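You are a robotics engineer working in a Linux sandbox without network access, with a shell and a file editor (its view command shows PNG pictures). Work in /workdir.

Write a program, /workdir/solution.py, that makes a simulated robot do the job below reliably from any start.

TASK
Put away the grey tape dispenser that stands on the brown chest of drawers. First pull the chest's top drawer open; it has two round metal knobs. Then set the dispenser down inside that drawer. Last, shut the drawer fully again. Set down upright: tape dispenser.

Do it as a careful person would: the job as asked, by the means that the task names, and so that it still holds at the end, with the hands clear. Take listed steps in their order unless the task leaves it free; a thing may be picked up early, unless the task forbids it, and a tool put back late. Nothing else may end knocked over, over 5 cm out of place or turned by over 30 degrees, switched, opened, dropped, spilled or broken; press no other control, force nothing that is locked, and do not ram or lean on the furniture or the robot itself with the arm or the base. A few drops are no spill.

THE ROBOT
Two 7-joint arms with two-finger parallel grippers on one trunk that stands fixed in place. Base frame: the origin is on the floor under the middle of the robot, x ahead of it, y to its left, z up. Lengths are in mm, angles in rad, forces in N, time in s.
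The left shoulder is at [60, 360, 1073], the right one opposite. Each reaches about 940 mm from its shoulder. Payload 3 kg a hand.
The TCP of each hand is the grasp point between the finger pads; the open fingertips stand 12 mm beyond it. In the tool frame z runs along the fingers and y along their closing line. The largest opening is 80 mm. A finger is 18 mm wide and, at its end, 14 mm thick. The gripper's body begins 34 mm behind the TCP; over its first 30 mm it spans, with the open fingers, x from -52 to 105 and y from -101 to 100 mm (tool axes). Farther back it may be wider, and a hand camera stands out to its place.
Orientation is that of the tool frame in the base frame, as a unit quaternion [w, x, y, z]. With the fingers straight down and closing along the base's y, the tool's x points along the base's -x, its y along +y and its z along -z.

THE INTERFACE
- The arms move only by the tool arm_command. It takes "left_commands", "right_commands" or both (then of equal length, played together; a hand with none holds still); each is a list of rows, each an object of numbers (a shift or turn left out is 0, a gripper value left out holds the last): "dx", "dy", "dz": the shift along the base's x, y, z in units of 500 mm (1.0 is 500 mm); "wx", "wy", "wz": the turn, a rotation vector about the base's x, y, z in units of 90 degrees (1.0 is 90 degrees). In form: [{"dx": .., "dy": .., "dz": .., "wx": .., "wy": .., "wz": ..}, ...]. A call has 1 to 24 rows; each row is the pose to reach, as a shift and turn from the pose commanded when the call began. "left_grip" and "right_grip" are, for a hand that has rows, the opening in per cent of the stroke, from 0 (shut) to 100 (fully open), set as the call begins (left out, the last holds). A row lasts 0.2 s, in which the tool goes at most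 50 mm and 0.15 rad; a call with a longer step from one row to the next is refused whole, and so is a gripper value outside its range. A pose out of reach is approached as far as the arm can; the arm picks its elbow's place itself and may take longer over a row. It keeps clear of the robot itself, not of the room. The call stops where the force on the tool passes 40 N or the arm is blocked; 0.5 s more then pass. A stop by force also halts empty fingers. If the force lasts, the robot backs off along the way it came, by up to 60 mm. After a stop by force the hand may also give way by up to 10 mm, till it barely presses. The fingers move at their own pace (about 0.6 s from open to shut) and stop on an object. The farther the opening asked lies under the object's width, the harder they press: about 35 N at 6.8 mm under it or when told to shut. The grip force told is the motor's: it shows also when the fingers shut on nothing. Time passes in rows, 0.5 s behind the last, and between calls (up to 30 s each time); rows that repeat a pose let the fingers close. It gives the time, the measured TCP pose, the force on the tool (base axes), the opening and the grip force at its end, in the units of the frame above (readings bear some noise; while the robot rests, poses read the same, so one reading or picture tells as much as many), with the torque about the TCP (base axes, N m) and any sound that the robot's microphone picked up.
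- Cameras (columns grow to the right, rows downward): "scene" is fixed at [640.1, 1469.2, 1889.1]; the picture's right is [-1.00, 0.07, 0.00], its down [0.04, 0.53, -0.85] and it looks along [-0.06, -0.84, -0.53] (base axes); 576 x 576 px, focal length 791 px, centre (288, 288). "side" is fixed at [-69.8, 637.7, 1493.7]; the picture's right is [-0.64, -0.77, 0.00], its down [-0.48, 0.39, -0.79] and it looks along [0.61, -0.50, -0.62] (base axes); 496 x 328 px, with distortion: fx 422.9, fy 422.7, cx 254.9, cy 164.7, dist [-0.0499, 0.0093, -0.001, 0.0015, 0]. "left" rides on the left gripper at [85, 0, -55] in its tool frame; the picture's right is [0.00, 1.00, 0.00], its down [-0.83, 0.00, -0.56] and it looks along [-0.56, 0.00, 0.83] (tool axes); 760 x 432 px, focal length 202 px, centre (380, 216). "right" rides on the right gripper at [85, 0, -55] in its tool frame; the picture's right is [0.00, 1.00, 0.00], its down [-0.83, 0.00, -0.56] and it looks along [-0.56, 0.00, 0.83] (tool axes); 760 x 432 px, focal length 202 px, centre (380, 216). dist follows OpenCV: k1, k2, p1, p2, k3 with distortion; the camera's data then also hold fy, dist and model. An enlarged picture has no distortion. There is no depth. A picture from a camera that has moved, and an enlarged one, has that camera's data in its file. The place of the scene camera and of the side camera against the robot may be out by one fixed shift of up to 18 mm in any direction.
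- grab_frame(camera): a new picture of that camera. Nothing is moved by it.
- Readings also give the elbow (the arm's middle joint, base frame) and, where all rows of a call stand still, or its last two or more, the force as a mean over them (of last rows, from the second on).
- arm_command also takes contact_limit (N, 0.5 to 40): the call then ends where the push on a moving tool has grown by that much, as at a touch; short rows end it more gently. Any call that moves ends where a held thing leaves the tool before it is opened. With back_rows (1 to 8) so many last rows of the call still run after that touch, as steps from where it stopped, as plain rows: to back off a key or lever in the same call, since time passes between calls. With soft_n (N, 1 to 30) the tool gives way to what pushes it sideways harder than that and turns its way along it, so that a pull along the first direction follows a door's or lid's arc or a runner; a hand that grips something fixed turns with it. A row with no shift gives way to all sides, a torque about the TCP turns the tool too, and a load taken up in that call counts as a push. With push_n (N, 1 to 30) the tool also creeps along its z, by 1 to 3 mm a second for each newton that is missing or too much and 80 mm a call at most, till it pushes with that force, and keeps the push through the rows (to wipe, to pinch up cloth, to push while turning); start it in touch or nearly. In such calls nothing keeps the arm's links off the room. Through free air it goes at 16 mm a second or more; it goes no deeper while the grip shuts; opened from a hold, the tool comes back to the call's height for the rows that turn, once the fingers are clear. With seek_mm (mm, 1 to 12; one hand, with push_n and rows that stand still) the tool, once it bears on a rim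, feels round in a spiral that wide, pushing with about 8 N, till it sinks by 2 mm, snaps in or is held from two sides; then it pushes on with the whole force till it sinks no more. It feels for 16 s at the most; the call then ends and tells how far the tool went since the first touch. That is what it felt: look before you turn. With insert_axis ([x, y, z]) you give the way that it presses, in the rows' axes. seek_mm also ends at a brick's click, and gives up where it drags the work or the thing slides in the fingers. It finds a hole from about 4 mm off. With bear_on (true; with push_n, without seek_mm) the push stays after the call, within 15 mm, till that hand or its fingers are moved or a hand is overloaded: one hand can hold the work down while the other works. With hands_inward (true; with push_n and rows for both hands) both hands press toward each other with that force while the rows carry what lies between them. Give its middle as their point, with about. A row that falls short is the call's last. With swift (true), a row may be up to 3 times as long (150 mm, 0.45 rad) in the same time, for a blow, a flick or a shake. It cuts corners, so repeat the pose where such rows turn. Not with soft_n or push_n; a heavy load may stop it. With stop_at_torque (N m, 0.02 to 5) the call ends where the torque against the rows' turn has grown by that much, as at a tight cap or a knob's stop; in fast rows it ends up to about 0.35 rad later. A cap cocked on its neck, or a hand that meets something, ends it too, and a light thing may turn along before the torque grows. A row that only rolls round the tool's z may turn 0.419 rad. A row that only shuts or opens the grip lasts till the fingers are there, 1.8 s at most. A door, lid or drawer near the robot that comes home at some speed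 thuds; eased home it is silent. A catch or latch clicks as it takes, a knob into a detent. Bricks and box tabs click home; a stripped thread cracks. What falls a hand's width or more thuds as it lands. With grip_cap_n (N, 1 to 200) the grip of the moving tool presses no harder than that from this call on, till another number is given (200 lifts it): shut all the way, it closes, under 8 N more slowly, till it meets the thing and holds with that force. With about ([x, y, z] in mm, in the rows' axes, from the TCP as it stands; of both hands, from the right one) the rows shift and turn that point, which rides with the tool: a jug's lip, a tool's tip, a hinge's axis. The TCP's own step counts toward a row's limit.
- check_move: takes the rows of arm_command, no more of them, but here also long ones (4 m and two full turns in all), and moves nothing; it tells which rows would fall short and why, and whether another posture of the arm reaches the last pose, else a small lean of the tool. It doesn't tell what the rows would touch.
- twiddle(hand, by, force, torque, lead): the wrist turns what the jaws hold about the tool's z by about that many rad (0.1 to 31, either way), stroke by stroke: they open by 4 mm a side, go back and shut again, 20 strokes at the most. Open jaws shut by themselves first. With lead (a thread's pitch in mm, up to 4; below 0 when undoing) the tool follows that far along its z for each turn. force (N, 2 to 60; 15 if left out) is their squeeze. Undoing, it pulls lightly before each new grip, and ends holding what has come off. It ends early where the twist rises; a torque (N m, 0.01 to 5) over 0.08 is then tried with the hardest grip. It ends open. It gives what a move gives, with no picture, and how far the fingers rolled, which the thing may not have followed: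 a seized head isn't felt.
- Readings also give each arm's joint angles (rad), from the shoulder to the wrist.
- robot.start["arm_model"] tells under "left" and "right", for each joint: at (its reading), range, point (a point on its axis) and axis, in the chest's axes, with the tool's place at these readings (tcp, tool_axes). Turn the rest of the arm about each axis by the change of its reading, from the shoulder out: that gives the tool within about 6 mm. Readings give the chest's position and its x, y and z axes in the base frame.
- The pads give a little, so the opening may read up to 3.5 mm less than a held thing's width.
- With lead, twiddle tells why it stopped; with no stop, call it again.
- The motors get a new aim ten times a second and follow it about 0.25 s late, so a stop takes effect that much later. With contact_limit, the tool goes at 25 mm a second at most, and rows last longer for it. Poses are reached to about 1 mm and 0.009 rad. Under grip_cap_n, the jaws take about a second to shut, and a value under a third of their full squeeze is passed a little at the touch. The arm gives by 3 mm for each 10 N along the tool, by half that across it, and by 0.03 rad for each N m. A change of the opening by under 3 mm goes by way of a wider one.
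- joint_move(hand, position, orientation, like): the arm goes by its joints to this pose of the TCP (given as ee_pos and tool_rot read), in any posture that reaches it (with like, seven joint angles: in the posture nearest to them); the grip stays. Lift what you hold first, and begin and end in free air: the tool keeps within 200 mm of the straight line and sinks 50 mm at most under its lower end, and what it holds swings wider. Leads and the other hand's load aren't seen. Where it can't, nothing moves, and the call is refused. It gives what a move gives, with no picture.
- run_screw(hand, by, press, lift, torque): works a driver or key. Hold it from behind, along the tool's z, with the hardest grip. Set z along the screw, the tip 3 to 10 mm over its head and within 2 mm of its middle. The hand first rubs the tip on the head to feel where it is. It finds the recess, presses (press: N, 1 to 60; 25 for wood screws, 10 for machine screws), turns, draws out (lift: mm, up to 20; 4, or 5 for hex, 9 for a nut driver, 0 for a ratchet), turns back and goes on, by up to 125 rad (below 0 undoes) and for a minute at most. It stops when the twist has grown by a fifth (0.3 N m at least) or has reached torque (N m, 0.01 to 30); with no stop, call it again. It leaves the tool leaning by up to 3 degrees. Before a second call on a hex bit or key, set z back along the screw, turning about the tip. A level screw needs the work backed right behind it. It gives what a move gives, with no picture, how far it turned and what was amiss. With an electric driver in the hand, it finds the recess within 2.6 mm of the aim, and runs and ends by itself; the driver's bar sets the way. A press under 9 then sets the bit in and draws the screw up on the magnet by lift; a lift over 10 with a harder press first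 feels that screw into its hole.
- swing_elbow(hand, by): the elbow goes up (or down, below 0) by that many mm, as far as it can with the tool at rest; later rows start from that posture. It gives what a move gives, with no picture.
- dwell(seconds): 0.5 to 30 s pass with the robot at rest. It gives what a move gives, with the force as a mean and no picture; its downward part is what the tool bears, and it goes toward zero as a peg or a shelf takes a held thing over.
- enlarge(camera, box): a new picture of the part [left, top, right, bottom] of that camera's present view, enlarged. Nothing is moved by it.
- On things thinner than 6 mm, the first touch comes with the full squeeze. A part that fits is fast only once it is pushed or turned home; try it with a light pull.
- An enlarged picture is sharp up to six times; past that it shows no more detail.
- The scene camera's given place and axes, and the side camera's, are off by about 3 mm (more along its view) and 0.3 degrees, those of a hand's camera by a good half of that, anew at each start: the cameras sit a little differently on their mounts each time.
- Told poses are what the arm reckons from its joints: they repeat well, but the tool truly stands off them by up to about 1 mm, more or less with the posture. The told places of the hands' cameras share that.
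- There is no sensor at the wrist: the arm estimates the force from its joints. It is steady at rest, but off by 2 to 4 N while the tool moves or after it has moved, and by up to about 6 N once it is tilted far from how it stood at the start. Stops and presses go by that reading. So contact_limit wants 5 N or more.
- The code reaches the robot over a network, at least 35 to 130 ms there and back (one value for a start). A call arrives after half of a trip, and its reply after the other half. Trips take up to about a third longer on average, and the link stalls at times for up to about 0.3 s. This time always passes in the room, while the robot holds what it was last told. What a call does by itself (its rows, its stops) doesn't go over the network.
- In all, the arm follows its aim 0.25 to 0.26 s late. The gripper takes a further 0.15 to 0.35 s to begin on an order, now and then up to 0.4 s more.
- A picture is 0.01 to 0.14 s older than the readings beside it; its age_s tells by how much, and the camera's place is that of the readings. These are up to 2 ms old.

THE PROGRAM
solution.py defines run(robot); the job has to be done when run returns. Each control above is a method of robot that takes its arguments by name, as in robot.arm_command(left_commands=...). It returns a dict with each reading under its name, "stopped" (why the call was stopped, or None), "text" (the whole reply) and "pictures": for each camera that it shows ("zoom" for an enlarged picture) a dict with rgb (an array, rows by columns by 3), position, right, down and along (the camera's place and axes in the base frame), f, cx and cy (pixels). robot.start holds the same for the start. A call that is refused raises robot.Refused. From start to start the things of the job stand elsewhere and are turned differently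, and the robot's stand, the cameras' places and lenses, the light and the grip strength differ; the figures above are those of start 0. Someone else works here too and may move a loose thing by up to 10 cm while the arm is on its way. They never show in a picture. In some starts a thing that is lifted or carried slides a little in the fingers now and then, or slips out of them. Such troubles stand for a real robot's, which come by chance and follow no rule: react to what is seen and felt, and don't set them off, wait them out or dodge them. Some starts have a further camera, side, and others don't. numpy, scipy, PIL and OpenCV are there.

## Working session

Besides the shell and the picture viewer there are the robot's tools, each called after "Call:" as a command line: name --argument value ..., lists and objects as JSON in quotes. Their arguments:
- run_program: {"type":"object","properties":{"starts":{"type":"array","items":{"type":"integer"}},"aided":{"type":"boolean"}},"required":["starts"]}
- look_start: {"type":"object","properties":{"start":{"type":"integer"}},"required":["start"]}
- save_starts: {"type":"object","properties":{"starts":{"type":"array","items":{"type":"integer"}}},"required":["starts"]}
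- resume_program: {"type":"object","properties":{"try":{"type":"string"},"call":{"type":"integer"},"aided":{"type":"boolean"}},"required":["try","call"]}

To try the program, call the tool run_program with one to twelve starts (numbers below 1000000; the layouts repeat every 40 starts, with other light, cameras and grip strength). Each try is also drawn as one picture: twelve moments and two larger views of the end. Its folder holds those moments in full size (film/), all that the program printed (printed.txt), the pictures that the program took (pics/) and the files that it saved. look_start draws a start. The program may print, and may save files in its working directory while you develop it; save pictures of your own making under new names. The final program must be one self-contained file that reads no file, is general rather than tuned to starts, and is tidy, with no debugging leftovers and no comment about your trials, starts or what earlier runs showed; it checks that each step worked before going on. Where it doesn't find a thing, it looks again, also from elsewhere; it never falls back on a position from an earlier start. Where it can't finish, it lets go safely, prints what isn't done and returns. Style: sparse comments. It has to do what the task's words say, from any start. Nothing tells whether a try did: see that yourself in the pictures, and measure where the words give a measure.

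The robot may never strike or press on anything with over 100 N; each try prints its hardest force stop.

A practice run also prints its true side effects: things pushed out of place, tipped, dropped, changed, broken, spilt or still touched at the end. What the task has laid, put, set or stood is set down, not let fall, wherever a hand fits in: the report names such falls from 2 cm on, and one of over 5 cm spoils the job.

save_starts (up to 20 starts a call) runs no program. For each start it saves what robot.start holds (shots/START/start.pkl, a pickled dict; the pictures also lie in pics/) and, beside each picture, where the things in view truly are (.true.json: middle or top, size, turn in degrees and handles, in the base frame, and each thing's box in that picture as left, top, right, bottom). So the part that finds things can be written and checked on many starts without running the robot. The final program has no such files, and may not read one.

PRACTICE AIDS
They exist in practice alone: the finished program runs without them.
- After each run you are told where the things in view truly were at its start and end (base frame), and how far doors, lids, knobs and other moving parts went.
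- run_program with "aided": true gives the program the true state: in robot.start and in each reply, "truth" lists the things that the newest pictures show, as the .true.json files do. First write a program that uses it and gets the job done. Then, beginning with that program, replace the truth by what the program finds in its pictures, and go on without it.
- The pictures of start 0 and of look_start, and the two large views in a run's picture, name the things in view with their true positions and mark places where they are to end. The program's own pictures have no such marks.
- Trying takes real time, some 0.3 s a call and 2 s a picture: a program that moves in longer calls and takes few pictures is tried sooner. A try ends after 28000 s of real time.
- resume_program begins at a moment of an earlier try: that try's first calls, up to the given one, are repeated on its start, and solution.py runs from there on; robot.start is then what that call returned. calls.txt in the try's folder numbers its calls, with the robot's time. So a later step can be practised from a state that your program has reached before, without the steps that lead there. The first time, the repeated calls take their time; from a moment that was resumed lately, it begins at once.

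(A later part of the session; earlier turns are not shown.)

```bash
cd /workdir && ls && wc -l src/* && cat build.sh && cat src/c_plan.py
```

```text
b2.sh
bench.py
brief.sh
build.sh
col1.py
common.py
keep
kin0.py
lib0.py
mkres.py
mont.py
pics
runs
shots
solution.py
src
start0
study1.py
study2.py
study3.py
summ.py
t1.py
t2.py
t3.py
t4.py
t5.py
t6.py
t7.py
t8.py
t9.py
tall.py
tfit.py
tgain.py
th.py
tlie.py
tlie2.py
tlie3.py
tmove.py
tov.py
tov2.py
tov3.py
tpull.py
tpush.py
tpush2.py
tpush3.py
tshow.py
tth.py
tv.py
tview.py
  194 src/a_model.py
  264 src/b2_vision.py
  138 src/b_vision.py
  386 src/c_plan.py
  372 src/d_job.py
   72 src/z_dev.py
   27 src/z_drop.py
   17 src/z_exp.py
   12 src/z_res.py
   34 src/z_tier.py
 1516 total
#!/bin/bash
cd /workdir; cat src/a_model.py src/b_vision.py src/b2_vision.py src/c_plan.py src/d_job.py > /tmp/sol.py
[ -n "$1" ] && cat src/z_dev.py >> /tmp/sol.py
[ -n "$1" ] && [ "$1" != dev ] && cat src/z_$1.py >> /tmp/sol.py
python -c "import ast;ast.parse(open('/tmp/sol.py').read())" && cp /tmp/sol.py solution.py; wc -l solution.py


OPEN_HAND, SHUT_HAND = hand_spheres(80), hand_spheres(0)
DISPENSER = np.array([(x, y, 36, 18) for x in np.linspace(-61, 61, 6) for y in (-15, 15)], float)
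BULK = (((-75, -29, 0), (75, 29, 55)), ((-6, -10, 0), (59, 10, 72)))
BALANCE, GYRATION = (0, 0, 22), 60.0
SWINGS = (-1.2, -0.6, 0.0, 0.6, 1.2)


class Grip(NamedTuple):
    """The tool's leans and the pads' place: on the dispenser's sides or, from one side, round its cutter's tower."""
    flipped: bool
    roll: float
    lean: float
    x: float
    z: float
    side: int = 0

    @property
    def pose(self):
        R = turn(UP, -90 * self.side) @ turn([1, 0, 0], self.roll) @ leaning(self.lean, self.flipped)
        return Pose([self.x, 22 * self.side, self.z + abs(self.roll) / (-3 if self.side else 4)], R).back(PAD)


def both_ways(table, rolls=(0,)):
    return [Grip(flipped, roll, *row) for row in table for flipped in (False, True) for roll in rolls]


# Near its middle it can be carried; by an end it can only be slid.
CARRY_GRIPS = both_ways([(0, 10, 38), (15, 8, 36), (-15, 16, 40), (25, 10, 39), (-30, 22, 39.5), (-40, 24, 39)])
ENDS = [(lean, -65, 35) for lean in (0, 20, 40, 58)] + [(lean, 53, 29) for lean in (-22, -32, -45, -60)]
VERY_ENDS = [(40, -72, 38), (58, -72, 38), (-32, 68, 27), (-45, 68, 27), (-60, 68, 29)]
TOWER_GRIPS = [grip for side in (-1, 1) for grip in
               both_ways([(lean, -65, 51, side) for lean in (15, 30, 45, 58, 70)], (0, 11 * side, 22 * side))]
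ROLLS = (-22, -15, -8, 8, 15, 22)
SLIDE_GRIPS = (CARRY_GRIPS + both_ways(ENDS), both_ways(ENDS, ROLLS), TOWER_GRIPS, both_ways(VERY_ENDS, (0, *ROLLS)))


def holding(grip):
    held = np.column_stack([grip.pose.local(DISPENSER[:, :3]), DISPENSER[:, 3]])
    return np.vstack([hand_spheres(2 * HALF_WIDTH), held])


@functools.cache
def footprint(grip, loaded=True):
    """The spheres of the hand, and of its load, that go into the drawer, in the dispenser's frame."""
    spheres = holding(grip) if loaded else OPEN_HAND.copy()
    spheres[:, :3] = grip.pose.place(spheres[:, :3])
    return spheres[FLOOR_Z + spheres[:, 2] - spheres[:, 3] < TOP_Z - 15]


def raised(pose, z, shift=0):
    return Pose(np.append(pose.p[:2], z) + shift, pose.R)


def rolled(fallen, degrees):
    """The fallen dispenser after rolling so far toward standing, over its foot's lower edge."""
    up = np.round(fallen.R[2])
    edge = fallen.place(-up * (HALF_LENGTH, HALF_WIDTH, 0))
    spin = turn(fallen.R @ np.cross(UP, up), degrees)
    return Pose(edge + spin @ (fallen.p - edge), spin @ fallen.R)


def standing(dispenser):
    return dispenser if upright(dispenser) else rolled(dispenser, 90)


def rolling_stroke(fallen):
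    """The way of fingertips that press on the fallen dispenser, by its foot's upper edge, and roll it upright."""
    up = np.round(fallen.R[2])
    point, end = ((HALF_LENGTH, 0, 5), 30) if up[0] else ((10, up[1] * HALF_WIDTH, 3), 50)
    return np.array([rolled(fallen, degrees).place(point) for degrees in np.linspace(0, end, 20)])


def faces(dispenser):
    """Points on the dispenser's outline for fingertips to push at, each with the direction into it."""
    outline = cv2.approxPolyDP(cv2.convexHull(dispenser.place(SHAPE)[:, :2].astype("f4")), 2, True)[:, 0]
    outline = np.column_stack([outline, [FLOOR_Z] * len(outline)])
    for start, side in zip(outline, np.roll(outline, -1, 0) - outline):
        length = np.linalg.norm(side)
        for along in np.linspace(9, length - 9, int(length / 26) + 1) if length > 17 else ():
            point = start + along * unit(side)
            top = np.interp(dispenser.local(point)[0], *WALL[:1:-1].T) if upright(dispenser) else 48
            yield point + max(top - 12, 20) * UP, np.cross(UP, unit(side))


def pushes(dispenser, step=15):
    """Pushes along which fingertips would not slip: their face, their shift and where they leave the dispenser."""
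    for (point, inward), angle in itertools.product(faces(dispenser), (-30, 0, 30)):
        way, moved = turn(UP, angle) @ inward, dispenser
        for length in range(0, 90, step):
            tip, middle = point + length * way, moved.place(BALANCE)
            lever = (tip - middle) * [1, 1, 0]
            spin = turn(UP, np.degrees(step * np.cross(lever, way)[2] / (lever @ lever + GYRATION ** 2)))
            moved = Pose(tip + step * way + spin @ (moved.p - tip), spin @ moved.R)
            if unit(moved.place(BALANCE) - middle) @ moved.R @ dispenser.R.T @ inward < 0.75:
                break
            yield point, inward, (length + step) * way, moved


def stroke_route(first, last, away):
    """Poses high over a stroke's beginning, on it, at its end, clear of the dispenser and high up."""
    return [raised(first, HOVER_Z), first, last, last + away + 12 * UP, raised(last + away, HOVER_Z)]


def push_routes(dispenser, point, inward, shift, moved, tools):
    """Routes for a push, with those of the tool's axes at which only the fingers touch the dispenser."""
    palm, fingers, routes = SHUT_HAND[:-4], SHUT_HAND[-4:], []
    for R in tools:
        ahead = ((fingers[:, :3] - FINGERTIP * UP) @ R.T @ inward + fingers[:, 3]).max()
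        touch = Pose(point - ahead * inward, R).back(FINGERTIP)
        at = np.array([dispenser.local(touch.place(palm[:, :3])), moved.local(touch.place(palm[:, :3]) + shift)])
        if min((box_distance(at, *box) - palm[:, 3]).min() for box in BULK) > 0:
            routes.append(stroke_route(touch + -7 * inward, touch + shift, -10 * unit(shift)))
    return routes


def parked(arm):
    return Pose([330, 490 * arm.side, 1250], leaning(0))


class Planner:
    """Finds postures and routes that keep clear of the room and the robot."""

    def __init__(self, arms, chest):
        self.arms, self.chest, self.pull, self.things, self.tries = arms, chest, 0.0, None, Counter()
        self.rest = {hand: arm.solve(arm.at[None], parked(arm).p[None], leaning(0)[None], 30)[0]
                     for hand, arm in arms.items()}

    def room(self, points, things):
        at, front = self.chest.local(points), FACE_X - self.pull
        boxes = [((TOP_FRONT, -TOP_HALF, FRONT_TOP), (TOP_BACK, TOP_HALF, TOP_Z if things else TOP_Z + TALLEST)),
                 ((FACE_X, -TOP_HALF, 0), (TOP_BACK, TOP_HALF, FRONT_TOP)),
                 ((front, -TOP_HALF, 660), (INSIDE_X - self.pull, TOP_HALF, FRONT_TOP)),
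                 ((front, -TOP_HALF, 660), (FACE_X, TOP_HALF, FLOOR_Z)),
                 ((front, -TOP_HALF, 660), (FACE_X, -INSIDE_HALF, FRONT_TOP)),
                 ((front, INSIDE_HALF, 660), (FACE_X, TOP_HALF, FRONT_TOP)), *SURROUNDINGS]
        distances = [box_distance(at, *box) for box in boxes]
        return np.minimum.reduce(distances + ([things.distance(at)] if things else []))

    def clearance(self, hand, q, spheres, things=None):
        arm, other = self.arms[hand], next(name for name in HANDS if name != hand)
        centres, radii = arm.spheres(q, spheres)
        radii[len(spheres):] += 15
        own, far = (np.minimum(post_distance(centres, *at[:2], 95, 1100), np.linalg.norm(centres - at, axis=-1) - 140)
                    for at in (arm.shoulder, self.arms[other].shoulder))
        own[:, -5:] = np.inf
        idle, sizes = self.arms[other].spheres(self.rest[other], IDLE_HAND)
        idle = (np.linalg.norm(centres[:, :, None] - idle[0], axis=-1) - sizes).min(2) - 25
        nearest = np.minimum.reduce([self.room(centres, things), box_distance(centres, *BEAM) - 8, own, far, idle])
        return (nearest - radii).min(1)

    def trace(self, hand, q, routes, spheres, things=None):
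        """Follows each route from its posture as the arm would; gives the last postures and a cost."""
        arm, q = self.arms[hand], q.copy()
        room, slack = self.clearance(hand, q, spheres, things), arm.slack(q)
        for leg in zip(*routes):
            live = np.flatnonzero((room > MARGIN) & (slack > 0))
            if not len(live):
                break
            p, R = arm.forward(q[live])[:2]
            shift = np.array([leg[i].p for i in live]) - p
            spin = rotvec(np.array([leg[i].R for i in live]) @ R.transpose(0, 2, 1))
            count = int(max(np.linalg.norm(shift, axis=1).max() / 30, np.linalg.norm(spin, axis=1).max() / 0.2)) + 1
            for part in np.arange(1, count + 1) / count:
                turned = Rotation.from_rotvec(part * spin).as_matrix() @ R
                q[live], error = arm.solve(q[live], p + part * shift, turned, 3)
                room[live] = np.minimum(room[live], self.clearance(hand, q[live], spheres, things))
                slack[live] = np.minimum(slack[live], np.where(error < 4e-3, arm.slack(q[live]), -1))
        elbow = arm.forward(q)[2][:, 3, 2]
        cost = 2 * ramp(-room, -18, -MARGIN) + 2 * ramp(-slack, -0.35, 0) + ramp(-elbow, -1350, -1100)
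        return q, np.where((room > MARGIN) & (slack > 0), cost, np.inf)

    def reach(self, hand, routes, spheres, things=None, swings=SWINGS):
        """Postures at the routes' first poses that get to their ends: those, the last ones, route and cost."""
        tool = np.array([[pose.place(spheres[:, :3]) for pose in route] for route in routes])
        clear = np.flatnonzero((self.room(tool, things) - spheres[:, 3]).min((1, 2)) > MARGIN) if routes else []
        if not len(clear):
            return np.zeros((0, 7)), np.zeros((0, 7)), np.zeros(0, int), np.zeros(0)
        q, index = self.arms[hand].postures([routes[i][0] for i in clear], swings)
        index = clear[index]
        last, cost = self.trace(hand, q, [routes[i] for i in index], spheres, things)
        good = np.isfinite(cost)
        return q[good], last[good], index[good], cost[good]

    def travel_cost(self, start, goal):
        return 0.15 * np.abs(goal - start) @ [1, 1, 1, 1, 0.7, 0.7, 0.5]

    def ways(self, hand, start, goal):
        """Clear ways through the joints' space, each as its postures, the shortest first."""
        arm, middle, parts = self.arms[hand], (start + goal) / 2, np.linspace(0, 1, 13)[1:, None]
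        detours = np.random.default_rng(0).normal(size=(200, 7)) * np.linspace(0.1, 0.7, 200)[:, None]
        vias = np.clip(np.vstack([middle, self.rest[hand], middle + detours]), arm.low + 0.1, arm.high - 0.1)
        need = min(40, self.clearance(hand, np.array([start, goal]), OPEN_HAND).min() - 3)
        for via in sorted(vias, key=lambda v: np.linalg.norm(v - start) + np.linalg.norm(v - goal)):
            passed = np.vstack([start + parts * (via - start), via + parts * (goal - via)])
            if self.clearance(hand, passed, OPEN_HAND).min() > need:
                yield [goal] if np.allclose(via, middle) else [via, goal]

    def knob(self, side, pull):
        return self.chest @ Pose([-pull, side * KNOB_Y, KNOB_Z], np.eye(3))

    def knob_route(self, knob, tilt, roll):
        """Poses on the knob, beside it, above the drawer's front and high over it."""
        rolled = knob @ Pose([0, 0, 0], turn([1, 0, 0], roll))
        on = rolled @ Pose([0, 0, 0], leaning(tilt, camera_ahead=tilt > 60)).back(PAD)
        beside, out = on + rolled.R @ [-15, 0, 50], -self.chest.local(knob.p)[0]
        return [on, beside, raised(beside, 910), raised(beside, HOVER_Z, (out / 3 - 30) * knob.R[:, 0])]

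    def knob_options(self):
        """Ways to hold a knob, each with the pull that it allows, the best first."""
        holds = list(itertools.product((1, -1), (37, 45, 55, 63, 72), range(-60, 61, 15)))
        options = []
        for hand in HANDS:
            shut = [self.knob_route(self.knob(side, 0), *rest) for side, *rest in holds]
            q, hover, index, cost = self.reach(hand, shut, OPEN_HAND)
            for rank, pull in enumerate(PULLS if len(q) else ()):
                out = [self.knob_route(self.knob(side, pull), *rest) for side, *rest in holds]
                pulled, pulling = self.trace(hand, q, [out[i][:1] for i in index], hand_spheres(35))
                opened = copy.copy(self)
                opened.pull = pull
                leaving = opened.trace(hand, pulled, [out[i][1:] for i in index], OPEN_HAND)[1]
                total = cost + pulling + leaving + self.travel_cost(self.rest[hand], hover) + 1.6 * rank
                options += [(total[k] + abs(holds[i][2]) / 60, hand, hover[k], pull, *holds[i])
                            for k, i in enumerate(index) if np.isfinite(total[k])]
        return sorted(options, key=lambda option: option[0])

    def view_options(self, eye, target, postures):
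        """Postures that put a hand's camera near the eye's place, facing the target."""
        options = []
        for hand, arm in self.arms.items():
            poses, moved = [], []
            for nearer, swing, offset in itertools.product((0, 70, 140, 220, 320), (0, -30, 30), (18, 32)):
                at = eye + nearer * unit((arm.shoulder - eye) * [1, 1, 0])
                sight = target - at
                heading, lean = np.degrees(np.arctan2([sight[1], np.hypot(*sight[:2])], [sight[0], -sight[2]]))
                R = turn(UP, heading + swing) @ leaning(lean - offset)
                poses.append(Pose(at - R @ CAMERA_AT, R))
                moved.append(nearer / 50 + abs(swing) / 60 + (32 - offset) / 20)
            q, _, index, cost = self.reach(hand, [[pose] for pose in poses], OPEN_HAND, swings=(0.0,))
            cost += self.travel_cost(postures[hand], q) + np.array(moved)[index] + self.switch_cost(hand, postures)
            options += [(c, hand, posture) for c, posture in zip(cost, q)]
        return sorted(options, key=lambda option: option[0])

    def switch_cost(self, hand, postures):
        return sum(2.0 * (np.abs(q - self.rest[name]).max() > 0.3) for name, q in postures.items() if name != hand)

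    def grip_route(self, hand, dispenser, grip):
        """Poses on the dispenser, just off it and high over it."""
        on, leeway = dispenser @ grip.pose, 0 if in_drawer(dispenser) else 45
        near = raised(on.back(leeway), dispenser.p[2] + 97)
        return [on, near, raised(near, HOVER_Z, leeway * unit((self.arms[hand].shoulder - on.p) * [1, 1, 0]))]

    def grip_options(self, dispensers, grips, swings=SWINGS):
        """Ways to take hold of the dispenser at any of these places, the best first."""
        choices = list(itertools.product(range(len(dispensers)), grips))
        options = []
        for hand in HANDS:
            awkward = np.array([abs(grip.lean) / 25 + abs(grip.roll) / 5 + 2 * max(0, self.tries[hand, grip] - 1)
                                for _, grip in choices])
            routes = [self.grip_route(hand, dispensers[k], grip) for k, grip in choices]
            q, hover, index, cost = self.reach(hand, routes, OPEN_HAND, self.things, swings)
            cost += self.travel_cost(self.rest[hand], hover) + awkward[index]
            options += [(cost[j], hand, hover[j], q[j], *choices[i]) for j, i in enumerate(index)]
        return sorted(options, key=lambda option: option[0])

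    def spots(self, grip):
        """Places on the open drawer's floor that hand and dispenser can be lowered to."""
        outline, spots = footprint(grip), []
        for heading in range(0, 360, 15):
            x, radii = outline[:, :3] @ turn(UP, heading)[0], outline[:, 3]
            first, last = INSIDE_X - self.pull - (x - radii).min(), TOP_FRONT - (x + radii).max()
            places = (first + last) / 2 + np.array([0, -20, 20] if last - first > 70 else [0])
            spots += [self.chest @ Pose([x, y, FLOOR_Z], turn(UP, heading))
                      for x in places for y in range(-210, 211, 70) if last - first > 2 * MARGIN]
        return spots

    def carry_route(self, dispenser, spot, grip, height):
        """Poses of the hand: lifted, over the spot, on it, over it again and high up."""
        lifted, over = (raised(pose, dispenser.p[2] + height) @ grip.pose for pose in (dispenser, spot))
        return [lifted, over, spot @ grip.pose, over, raised(over, max(HOVER_Z, over.p[2]))]

    def carry_options(self, dispenser, clutter):
        """Ways to carry the dispenser into the drawer, the best first."""
        options, tried = [], set()
        for cost, hand, hover, q, _, grip in self.grip_options([dispenser], CARRY_GRIPS):
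            spots = self.spots(grip) + [dispenser] * in_drawer(dispenser)
            if (hand, grip) in tried or not spots or (options and len(tried) >= 4):
                continue
            tried.add((hand, grip))
            cost += np.array([clutter(spot) + np.dot(dispenser.gap(spot), [1 / 300, 0.6])
                              + (self.chest.local(spot.p)[1] / 200) ** 2 for spot in spots])
            for height in (45, TALLEST + 15):
                routes = [self.carry_route(dispenser, spot, grip, height) for spot in spots]
                total = cost + self.trace(hand, np.tile(q, (len(spots), 1)), routes, holding(grip), self.things)[1]
                if np.isfinite(total.min()):
                    options.append((total.min() + height / 50, hand, hover, grip, spots[total.argmin()], height))
        return sorted(options, key=lambda option: option[0])

    def leeway(self, dispenser):
        """How far the dispenser is from the drawer's walls, or from the top's edges and the things on it."""
        if in_drawer(dispenser):
            return wall_gap(dispenser, self.chest, self.pull)
        body = self.chest.local(dispenser.place(DISPENSER[:, :3]))
        inside = -box_distance(body[:, :2], (TOP_FRONT, -TOP_HALF), (TOP_BACK, TOP_HALF)).max()
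        return min(inside - 5, self.things.distance(body).min() - 18)

    def overhang(self, dispenser, outlines):
        """How far the best of these footprints, set on the dispenser, reaches beyond the drawer's opening."""
        local, opening = self.chest.inverse() @ dispenser, drawer_opening(self.pull)
        return min((box_distance(local.place(spheres[:, :3])[:, :2], *opening) + spheres[:, 3]).max()
                   for spheres in outlines)

    def awkwardness(self, dispenser):
        """A guess at how far the dispenser, once standing, is from a place where a hand can pick it up."""
        hidden = 0 if upright(dispenser) else max(self.chest.local(dispenser.place(SHAPE))[:, 0].max() + 30, 0)
        dispenser = standing(dispenser)
        far = min(np.linalg.norm(dispenser.p - arm.shoulder) for arm in self.arms.values())
        if not in_drawer(dispenser):
            return far / 30
        to_carry = self.overhang(dispenser, map(footprint, CARRY_GRIPS[:6]))
        to_slide = self.overhang(dispenser, (footprint(grip, False) for grip in both_ways(ENDS)))
        place = max(far - 700, 0) / 30 + abs(self.chest.local(dispenser.p)[1]) / 100 + hidden / 5
        return 20 + min(max(to_carry, -30) / 5, 6 + max(to_slide, -25) / 3) + place

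    def slide_route(self, hand, dispenser, goal, grip):
        """Poses of the hand: on the way, then level at the goal, just off it and high over it."""
        return [dispenser.toward(goal, 0.5) @ grip.pose, *self.grip_route(hand, goal, grip._replace(roll=0))]

    def slide_options(self, dispenser, clutter):
        """Ways to slide the standing dispenser to where it can be picked up."""
        moves = itertools.product((-130, -65, 0, 65, 130), (-100, -50, 0, 50, 100), (-35, 0, 35))
        need = min(8, self.leeway(dispenser) - 3)
        goals = [goal for goal in (nudged(dispenser, move) for move in moves if any(move)) if self.leeway(goal) > 12
                 and min(self.leeway(dispenser.toward(goal, t)) for t in (0.2, 0.4, 0.6, 0.8)) > need]
        if not goals:
            return []
        after = np.array([self.awkwardness(goal) for goal in goals])
        for cost, *_, k, _ in self.grip_options(goals, CARRY_GRIPS[:8], (0.0,)):
            after[k] = min(after[k], 2 * cost)
        after += [np.dot(dispenser.gap(goal), [1 / 150, 1]) + in_drawer(goal) * clutter(goal) for goal in goals]
        options = []
        for grips in SLIDE_GRIPS:
            tried = Counter()
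            for cost, hand, hover, q, _, grip in self.grip_options([dispenser], grips):
                tried[hand, grip] += 1
                if tried[hand, grip] > 3 or len(options) == 12:
                    continue
                routes = [self.slide_route(hand, dispenser, goal, grip) for goal in goals]
                total = cost + after + self.trace(hand, np.tile(q, (len(goals), 1)), routes, OPEN_HAND, self.things)[1]
                if np.isfinite(total.min()):
                    options.append((total.min(), hand, hover, grip, goals[total.argmin()]))
            if options:
                break
        return sorted(options, key=lambda option: option[0])

    def stroke_options(self, routes, cost, rolling):
        """Ways for shut fingers to follow one of these routes."""
        options = []
        for hand in HANDS:
            q, _, index, costs = self.reach(hand, routes, SHUT_HAND, self.things, (-0.8, 0.0, 0.8))
            costs += cost + self.travel_cost(self.rest[hand], q)
            options += [(c + 15 * (1 + routes[i][0].R[2, 2]), hand, posture, routes[i], rolling)
                        for c, posture, i in zip(costs, q, index)]
        return options

    def fingertip_options(self, dispenser, clutter):
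        """Ways to roll the dispenser upright in the drawer or to push it to a better place there, the best first."""
        tools = [self.chest.R @ turn(UP, a) @ leaning(lean)
                 for lean in (0, -14, 14, -28, 28, -45, 45) for a in range(0, 360, 15)]
        options, need, found = [], min(5, self.leeway(dispenser) - 2), 0
        if not upright(dispenser) and self.leeway(standing(dispenser)) > 6:
            ends, away = rolling_stroke(dispenser)[[0, -1]], -35 * dispenser.R[:, 2]
            routes = [stroke_route(*(Pose(end, R).back(FINGERTIP) for end in ends), away) for R in tools]
            cost = self.awkwardness(dispenser) + clutter(standing(dispenser)) - 15
            options += self.stroke_options(routes, cost, True)
        worst = self.awkwardness(dispenser) if upright(dispenser) else np.inf
        ranked = [(after + (clutter(moved) + clutter(standing(moved))) / 2 + 60 / np.linalg.norm(shift),
                   point, inward, shift, moved) for point, inward, shift, moved in pushes(dispenser)
                  if self.leeway(moved) > need and (after := self.awkwardness(moved)) < worst]
        for cost, *push in sorted(ranked, key=lambda push: push[0]):
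            more = self.stroke_options(push_routes(dispenser, *push, tools), cost, False)
            options, found = options + more, found + bool(more)
            if found == 3:
                break
        return sorted(options, key=lambda option: option[0])
```

```bash
cd /workdir && cat src/d_job.py && cat src/z_tier.py
```

```text
class Body:
    """The robot's controls, in poses and millimetres."""

    def __init__(self, robot):
        self.robot, self.state = robot, dict(robot.start)
        self.arms = {hand: Arm(robot.start, hand) for hand in HANDS}

    def call(self, control, **arguments):
        try:
            reply = getattr(self.robot, control)(**arguments)
        except self.robot.Refused as refusal:
            raise Failure(f"{control} was refused: {refusal}") from None
        self.state.update(reply)
        return reply

    def pose(self, hand):
        rotation = Rotation.from_quat(np.roll(self.state[f"{hand}_tool_rot"], -1))
        return Pose(self.state[f"{hand}_ee_pos"], rotation.as_matrix())

    def joints(self, hand):
        return np.array(self.state[f"{hand}_joint angles"])

    def force(self, hand):
        return np.array(self.state[f"{hand}_force"])

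    def opening(self, hand):
        return self.state[f"{hand}_opening"]

    def view(self, hand):
        picture = self.call("grab_frame", camera=hand)["pictures"][hand]
        return View(picture, self.pose(hand), self.opening(hand))

    def grip(self, hand, percent):
        """Sets the opening; shutting fingers meet the thing softly before they squeeze."""
        for cap in (200,) if percent else (14, 200):
            self.call("arm_command", **{f"{hand}_commands": [{}], f"{hand}_grip": percent}, grip_cap_n=cap)
        return self.opening(hand)

    def follow(self, hand, shifts, spins=None, **options):
        """Goes through these shifts and turns from where the hand is; tells why it stopped on the way, or None."""
        rows = np.hstack([shifts / 500, np.zeros_like(shifts) if spins is None else spins / (np.pi / 2)])
        rows = [dict(zip(("dx", "dy", "dz", "wx", "wy", "wz"), row)) for row in rows.tolist()]
        return self.call("arm_command", **{f"{hand}_commands": rows}, **options)["stopped"]

    def glide(self, hand, goal, step=30, **options):
        """Goes straight to the goal, easing in and out."""
        start = self.pose(hand)
        far, angle = start.gap(goal)
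        count = int(np.pi / 2 * max(far, 260 * angle) / step) + 1
        if count > 24:
            return self.glide(hand, start.toward(goal, 0.5), step, **options) or self.glide(hand, goal, step, **options)
        parts = (1 - np.cos(np.pi * np.arange(1, count + 1) / count))[:, None] / 2
        return self.follow(hand, parts * (goal.p - start.p), parts * rotvec(goal.R @ start.R.T), **options)

    def move(self, hand, goal, step=30, **options):
        stopped = None
        for _ in range(2):
            if not stopped and np.any(self.pose(hand).gap(goal) > (2.5, 0.03)):
                stopped = self.glide(hand, goal, step, **options)
        far, angle = self.pose(hand).gap(goal)
        if far > 6 or angle > 0.06:
            raise Failure(f"the {hand} hand {'was stopped on its way' if stopped else 'could not reach its goal'}")

    def swing(self, hand, goal):
        """Goes by the joints, in stages short enough to keep to the straight way."""
        start = self.joints(hand)
        count = int(np.max(np.abs(goal - start) / [0.9, 0.7, 0.9, 0.7, 1.2, 1.0, 1.8])) + 1
        for q in np.linspace(start, goal, count + 1)[1:]:
            p, R = self.arms[hand].forward(q[None])[:2]
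            reply = self.call("joint_move", hand=hand, position=p[0].tolist(), like=q.tolist(),
                              orientation=np.roll(Rotation.from_matrix(R[0]).as_quat(), 1).tolist())
            if reply["stopped"]:
                raise Failure(f"the {hand} arm was stopped: {reply['stopped']}")


class Job(Body):
    def __init__(self, robot):
        super().__init__(robot)
        self.planner, self.wood, self.set_down = None, {}, False
        self.hold, self.over_knob, self.farthest = None, None, 0

    def find_chest(self):
        pictures = self.robot.start["pictures"]
        views = {hand: [View(pictures[hand], self.pose(hand), self.opening(hand))] for hand in HANDS}
        for ahead, inward, spin in ((0, 0, 0), (150, 120, 35), (150, 120, -35)):
            for hand, arm in self.arms.items():
                if ahead:
                    self.move(hand, Pose(parked(arm).p + [ahead, -arm.side * inward, 60], turn(UP, spin) @ leaning(0)))
                    views[hand].append(self.view(hand))
                self.move(hand, parked(arm), 45, **{f"{hand}_grip": 100})
                if not ahead:
                    views[hand].append(self.view(hand))
            chest, support = find_chest(sum(views.values(), []))
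            self.wood = {hand: wood_colour(views[hand], chest) for hand in HANDS}
            if np.sort(support)[1] > 0.3 and support.min() > 0.15 and all(c is not None for c in self.wood.values()):
                self.planner = Planner(self.arms, chest)
                return
        raise Failure("the chest was not found")

    def look(self, hand):
        view = self.view(hand)
        view.classify(*self.wood[hand], self.planner.chest)
        return view

    def travel(self, hand, goal):
        """Brings one arm to a posture in free air, after the other has made room."""
        for name in HANDS:
            if name != hand and np.abs(self.joints(name) - self.planner.rest[name][0]).max() > 0.3:
                self.travel_alone(name, self.planner.rest[name][0])
        self.travel_alone(hand, goal)

    def travel_alone(self, hand, goal):
        trouble = Failure(f"the {hand} arm has no clear way")
        for attempt in range(3):
            way = next(itertools.islice(self.planner.ways(hand, self.joints(hand), goal), 8 * attempt, None), None)
            try:
                for q in way or ():
                    self.swing(hand, q)
            except Failure as failure:
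                trouble = failure
            if np.abs(self.joints(hand) - goal).max() < 0.25:
                return
        raise trouble

    def travel_to_any(self, options):
        """Goes to the first option's posture that can be reached, and gives the rest of that option."""
        trouble = Failure("there is no way to reach it")
        for _, hand, posture, *rest in options[:6]:
            try:
                self.travel(hand, posture)
                return (hand, *rest)
            except Failure as failure:
                trouble = failure
        raise trouble

    def pass_knob(self, stages):
        """Goes through these poses of the knob's route, and finds the knob from them."""
        hand, side, tilt, roll = self.hold
        knob = guess = self.planner.knob(side, self.planner.pull)
        sightings = []
        for stage in stages:
            self.move(hand, self.planner.knob_route(knob, tilt, roll)[stage], 20)
            view = self.view(hand)
            point = spot_knob(view, knob.p, knob.R[:, 0], 24)
            if point is not None:
                sightings.append((view.origin, point))
                knob = Pose(meet(sightings, guess, (0.02, 0.001, 0.4)), guess.R)
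        return knob

    def drag(self, hand, pull, unloaded):
        """Moves the held knob to this pull, yielding sideways; tells whether it went freely."""
        inward, push, start = self.planner.chest.R[:, 0], self.force(hand) - unloaded, self.pose(hand)
        sideways = GIVE * (push - inward * (push @ inward))
        stopped = self.glide(hand, start + sideways + (self.planner.pull - pull) * inward, 14)
        self.planner.pull -= (self.pose(hand).p - start.p) @ inward
        return not stopped and self.opening(hand) > KNOB_RADIUS

    def ease_home(self, hand, unloaded):
        """Creeps inward till the drawer's catch has clicked or the drawer bears."""
        steps = 12
        while steps and (unloaded - self.force(hand)) @ self.planner.chest.R[:, 0] < 22:
            steps = min(steps - 1, 2 if "click" in self.state["text"] else steps)
            if not self.drag(hand, self.planner.pull - 1.5, unloaded):
                break

    def slide_drawer(self, goal):
        """Takes the drawer by its knob to this pull, lets go and looks where it stands."""
        (hand, side, tilt, roll), planner = self.hold, self.planner
        knob = self.pass_knob((3, 2, 1))
        if planner.pull:
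            planner.pull = -planner.chest.local(knob.p)[0]
        else:
            planner.chest += (knob.p - planner.knob(side, 0).p) * [1, 1, 0]
        try:
            self.move(hand, planner.knob_route(knob, tilt, roll)[0], 10, contact_limit=12)
            unloaded = self.force(hand)
            if abs(self.grip(hand, 0) - 2 * KNOB_RADIUS) > 5:
                raise Failure("the fingers missed the knob")
            stages = np.linspace(planner.pull, max(goal, 6), 1 + int(np.ceil(abs(goal - planner.pull) / 100)))[1:]
            if all(self.drag(hand, pull, unloaded) for pull in stages) and not goal:
                self.ease_home(hand, unloaded)
            self.glide(hand, self.pose(hand) + GIVE * (self.force(hand) - unloaded))
        finally:
            self.grip(hand, 100)
            planner.pull = -planner.chest.local(self.pass_knob((1, 2, 3)).p)[0]

    def set_drawer(self, pull):
        hand = self.hold[0]
        self.travel(hand, self.over_knob)
        for _ in range(4):
            try:
                self.slide_drawer(pull)
            except Failure as failure:
                print("Trying again:", failure)
            if abs(self.planner.pull - pull) < (8 if pull else 4):
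                self.over_knob = self.joints(hand)
                return
        raise Failure(f"the drawer would not {'open' if pull else 'shut'}")

    def open_drawer(self):
        hand, self.farthest, *rest = self.travel_to_any(self.planner.knob_options())
        self.hold, self.over_knob = (hand, *rest), self.joints(hand)
        self.set_drawer(min(self.farthest, USUAL_PULL))

    def shut_drawer(self):
        self.set_drawer(0)

    def look_from(self, eye, target):
        postures = {hand: self.joints(hand) for hand in HANDS}
        options = self.planner.view_options(*self.planner.chest.place([eye, target]), postures)
        return self.look(*self.travel_to_any(options))

    def survey(self):
        """Finds the dispenser, the things round it and what lies in the drawer."""
        chest, pull = self.planner.chest, self.planner.pull
        sides = sorted((-170, 250), key=lambda y: np.linalg.norm(self.pose(self.hold[0]).p - chest.place([0, y, 1000])))
        views = [self.look_from((30 - pull / 2, y, 1190), (60, 0.7 * y, TOP_Z)) for y in sides]
        dispenser, fit = find_dispenser(views, chest, pull)
        for place in ((40 - pull / 2, sides[1], FLOOR_Z), (40 - pull / 2, sides[0], FLOOR_Z), (230, 0, TOP_Z)):
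            if fit < GOOD_FIT:
                views.append(self.look_over(np.array(place)))
                dispenser, fit = find_dispenser(views, chest, pull)
        if fit > GOOD_FIT / 2:
            views.append(self.look_over(chest.local(dispenser.p)))
            dispenser, fit = find_dispenser(views, chest, pull)
        if fit < GOOD_FIT:
            raise Failure("the dispenser was not found")
        self.planner.things = Things(views, chest, dispenser)
        return dispenser, Clutter(views, chest, pull, dispenser)

    def look_over(self, place):
        return self.look_from((place[0] - 50, place[1] + 30, max(place[2] + 330, 1130)), place + (20, 30, 0))

    def confirm(self, hand, dispenser):
        seen, fit = fit_dispenser([self.look(hand)], [dispenser])
        if fit < GOOD_FIT or np.any(dispenser.gap(seen) > (15, 0.2)):
            raise Failure("the dispenser is not where it should be")
        return seen

    def holds(self, hand):
        return 33 < self.opening(hand) < 68

    def take_dispenser(self, hand, dispenser, grip):
        self.planner.tries[hand, grip] += 1
        for stage in (2, 1):
            self.move(hand, self.planner.grip_route(hand, dispenser, grip)[stage], 15, contact_limit=15)
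            dispenser = self.confirm(hand, dispenser)
        self.move(hand, dispenser @ grip.pose, 10, contact_limit=10)
        self.grip(hand, 0)
        if not (self.opening(hand) > 8 if grip.side else self.holds(hand)):
            raise Failure("the fingers missed the dispenser")
        return dispenser

    def let_go(self, hand):
        self.grip(hand, 100)
        if self.pose(hand).p[2] < HOVER_Z - 20:
            self.glide(hand, self.pose(hand) + 45 * UP, 15)
            pose = self.pose(hand)
            shift = 50 * unit((self.arms[hand].shoulder - pose.p) * [1, 1, 0]) if pose.p[2] > TOP_Z else 0
            self.glide(hand, raised(pose, HOVER_Z, shift))

    def slide(self, dispenser, options):
        hand, grip, goal = self.travel_to_any(options)
        try:
            dispenser = self.take_dispenser(hand, dispenser, grip)
            level = self.pose(hand).p[2]
            for pose in self.planner.slide_route(hand, dispenser, goal, grip)[:2]:
                self.move(hand, raised(pose, level), 8)
        finally:
            self.let_go(hand)

    def bring(self, hand, way, end):
        """Carries the dispenser along the way, and lowers it by touch to the end."""
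        for pose in (*way, end + 20 * UP):
            if self.holds(hand):
                self.move(hand, pose, 18)
        if not (self.holds(hand) and self.glide(hand, end + -12 * UP, 3, contact_limit=12) and self.holds(hand)):
            raise Failure("the dispenser was not set down")

    def carry(self, dispenser, options):
        """Sets the dispenser down in the drawer, or else back where it stood."""
        hand, grip, spot, height = self.travel_to_any(options)
        try:
            dispenser = self.take_dispenser(hand, dispenser, grip)
            lifted, over, down = self.planner.carry_route(dispenser, spot, grip, height)[:3]
            try:
                self.bring(hand, [lifted, over], down)
                self.set_down = True
            except Failure:
                if not self.holds(hand):
                    raise Slip("the dispenser slipped out of the fingers") from None
                self.glide(hand, raised(self.pose(hand), lifted.p[2]), 18)
                self.glide(hand, lifted, 18)
                self.glide(hand, raised(self.pose(hand), FLOOR_Z + 25), 8, contact_limit=12)
                raise
        finally:
            self.let_go(hand)
        self.confirm(hand, spot)

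    def roll_over(self, hand, first, points):
        """Presses the shut fingertips lightly on the dispenser's side and leads them through the points."""
        unloaded = self.force(hand)
        if not self.glide(hand, first + -10 * UP, 3, contact_limit=7):
            raise Failure("the fingertips missed the dispenser")
        for step in [0 * UP] * 2 + list(np.diff(points, axis=0)):
            missing = 7 - (self.force(hand) - unloaded)[2]
            self.follow(hand, (step - np.clip(0.15 * missing, -2, 1) * UP)[None])

    def stroke(self, dispenser, options):
        """Rolls the dispenser upright, or pushes it on, with shut fingers."""
        hand, (hover, first, last, clear, _), rolling = self.travel_to_any(options)
        try:
            self.move(hand, hover)
            self.grip(hand, 0)
            self.move(hand, raised(first, max(first.p[2] + 25, TOP_Z + 25)), 20)
            self.move(hand, first + 20 * UP, 12, contact_limit=10)
            if rolling:
                self.roll_over(hand, first, rolling_stroke(dispenser))
            else:
                self.move(hand, first, 8, contact_limit=10)
                self.glide(hand, last, 8, contact_limit=20)
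            self.glide(hand, self.pose(hand) + (clear.p - last.p), 4)
        finally:
            self.glide(hand, raised(self.pose(hand), HOVER_Z))
            self.grip(hand, 100)

    def advance(self, dispenser, clutter):
        """Does the next thing toward setting the dispenser down; tells whether that is done."""
        planner = self.planner
        if self.set_down and stowed(dispenser):
            return True
        self.set_down = False
        if upright(dispenser) and (options := planner.carry_options(dispenser, clutter)):
            self.carry(dispenser, options)
        elif in_drawer(dispenser) and self.farthest > planner.pull + 10:
            pull, self.farthest = self.farthest, 0
            self.set_drawer(pull)
        elif upright(dispenser) and (options := planner.slide_options(dispenser, clutter)):
            self.slide(dispenser, options)
        else:
            self.stroke(dispenser, planner.fingertip_options(dispenser, clutter) if in_drawer(dispenser) else [])
        return self.set_down

    def put_away(self):
        troubles = Counter()
        for _ in range(30):
            try:
                if self.advance(*self.survey()):
                    return
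            except Failure as failure:
                print("Trying again:", failure)
                troubles[str(failure)] += not isinstance(failure, Slip)
                if troubles[str(failure)] == 5:
                    break
        if not stowed(self.survey()[0]):
            raise Failure("the dispenser could not be set down in the drawer")
        print("Not done: the dispenser slipped into the drawer, and could not be picked up and set down anew.")


def run(robot):
    job = Job(robot)
    steps = [("find the chest", job.find_chest), ("open the drawer", job.open_drawer),
             ("set the dispenser down in it", job.put_away), ("shut the drawer", job.shut_drawer)]
    for done, (_, step) in enumerate(steps):
        try:
            step()
        except Exception as failure:
            print(f"Stopped: {failure}. Not done: {', '.join(name for name, _ in steps[done:])}.")
            return
    print("The dispenser stands in the top drawer, and the drawer is shut.")


# ---- practice harness: tries the rarely used slides and pushes first
_adv = Job.advance
_RNG = np.random.default_rng(int(_tm.time() * 1000) % 100000)
_TODO = ['tower', 'rolled', 'tower']
_ALL = SLIDE_GRIPS
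def _a2(self, D, clutter):
    global SLIDE_GRIPS
    if not _TODO or in_drawer(D): return _adv(self, D, clutter)
    what = _TODO.pop(0); P = self.planner; o = []
    if what == 'push':
        aw = P.awkwardness; P.awkwardness = lambda d: 99 if d is D else aw(d)
        o = P.fingertip_options(D, clutter); del P.awkwardness
        if not o: return False
        route = o[0][3]; tip = route[2].back(-12).p; shift = route[3].p - route[2].p
        best = min(pushes(D), key=lambda p: np.linalg.norm((p[0] - tip - p[1] * 14)[:2]) + np.linalg.norm(p[2] + 7 * p[1] - shift) * 100)
        goal = best[3]; name = 'push%.0f lean%.0f' % (np.linalg.norm(best[2]), np.degrees(np.arccos(-route[2].R[2, 2])))
        self.stroke(D, o[:1])
    else:
        grips = [g for g in _ALL[2 if what == 'tower' else 1] if abs(g.lean) > 20]
        for k in _RNG.permutation(len(grips)):
            if P.grip_options([D], [grips[k]]):
                SLIDE_GRIPS = ([grips[k]],); aw = P.awkwardness; P.awkwardness = lambda d: 30.0
                o = P.slide_options(D, lambda g: 0 * clutter(g) - 4 * min(np.linalg.norm(g.p - D.p), 100) / 100); SLIDE_GRIPS = _ALL; del P.awkwardness
                if o: break
        if not o: return False
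        goal = o[0][-1]; name = '%s %s' % (what, tuple(o[0][-2]))
        self.slide(D, o[:1])
    self.look_over(P.chest.local(goal.p)); t = _TRUTH['tape dispenser']
    e = goal.inverse() @ Pose([*t['centre'][:2], 880], turn(UP, t['yaw'])); m = D.inverse() @ goal
    print('Trying', name, 'move', np.round(m.p[:2]), round(m.heading), 'err', np.round(e.p[:2]), round(e.heading), 'tilt', t['tilt'])
    return False
Job.advance = _a2
```

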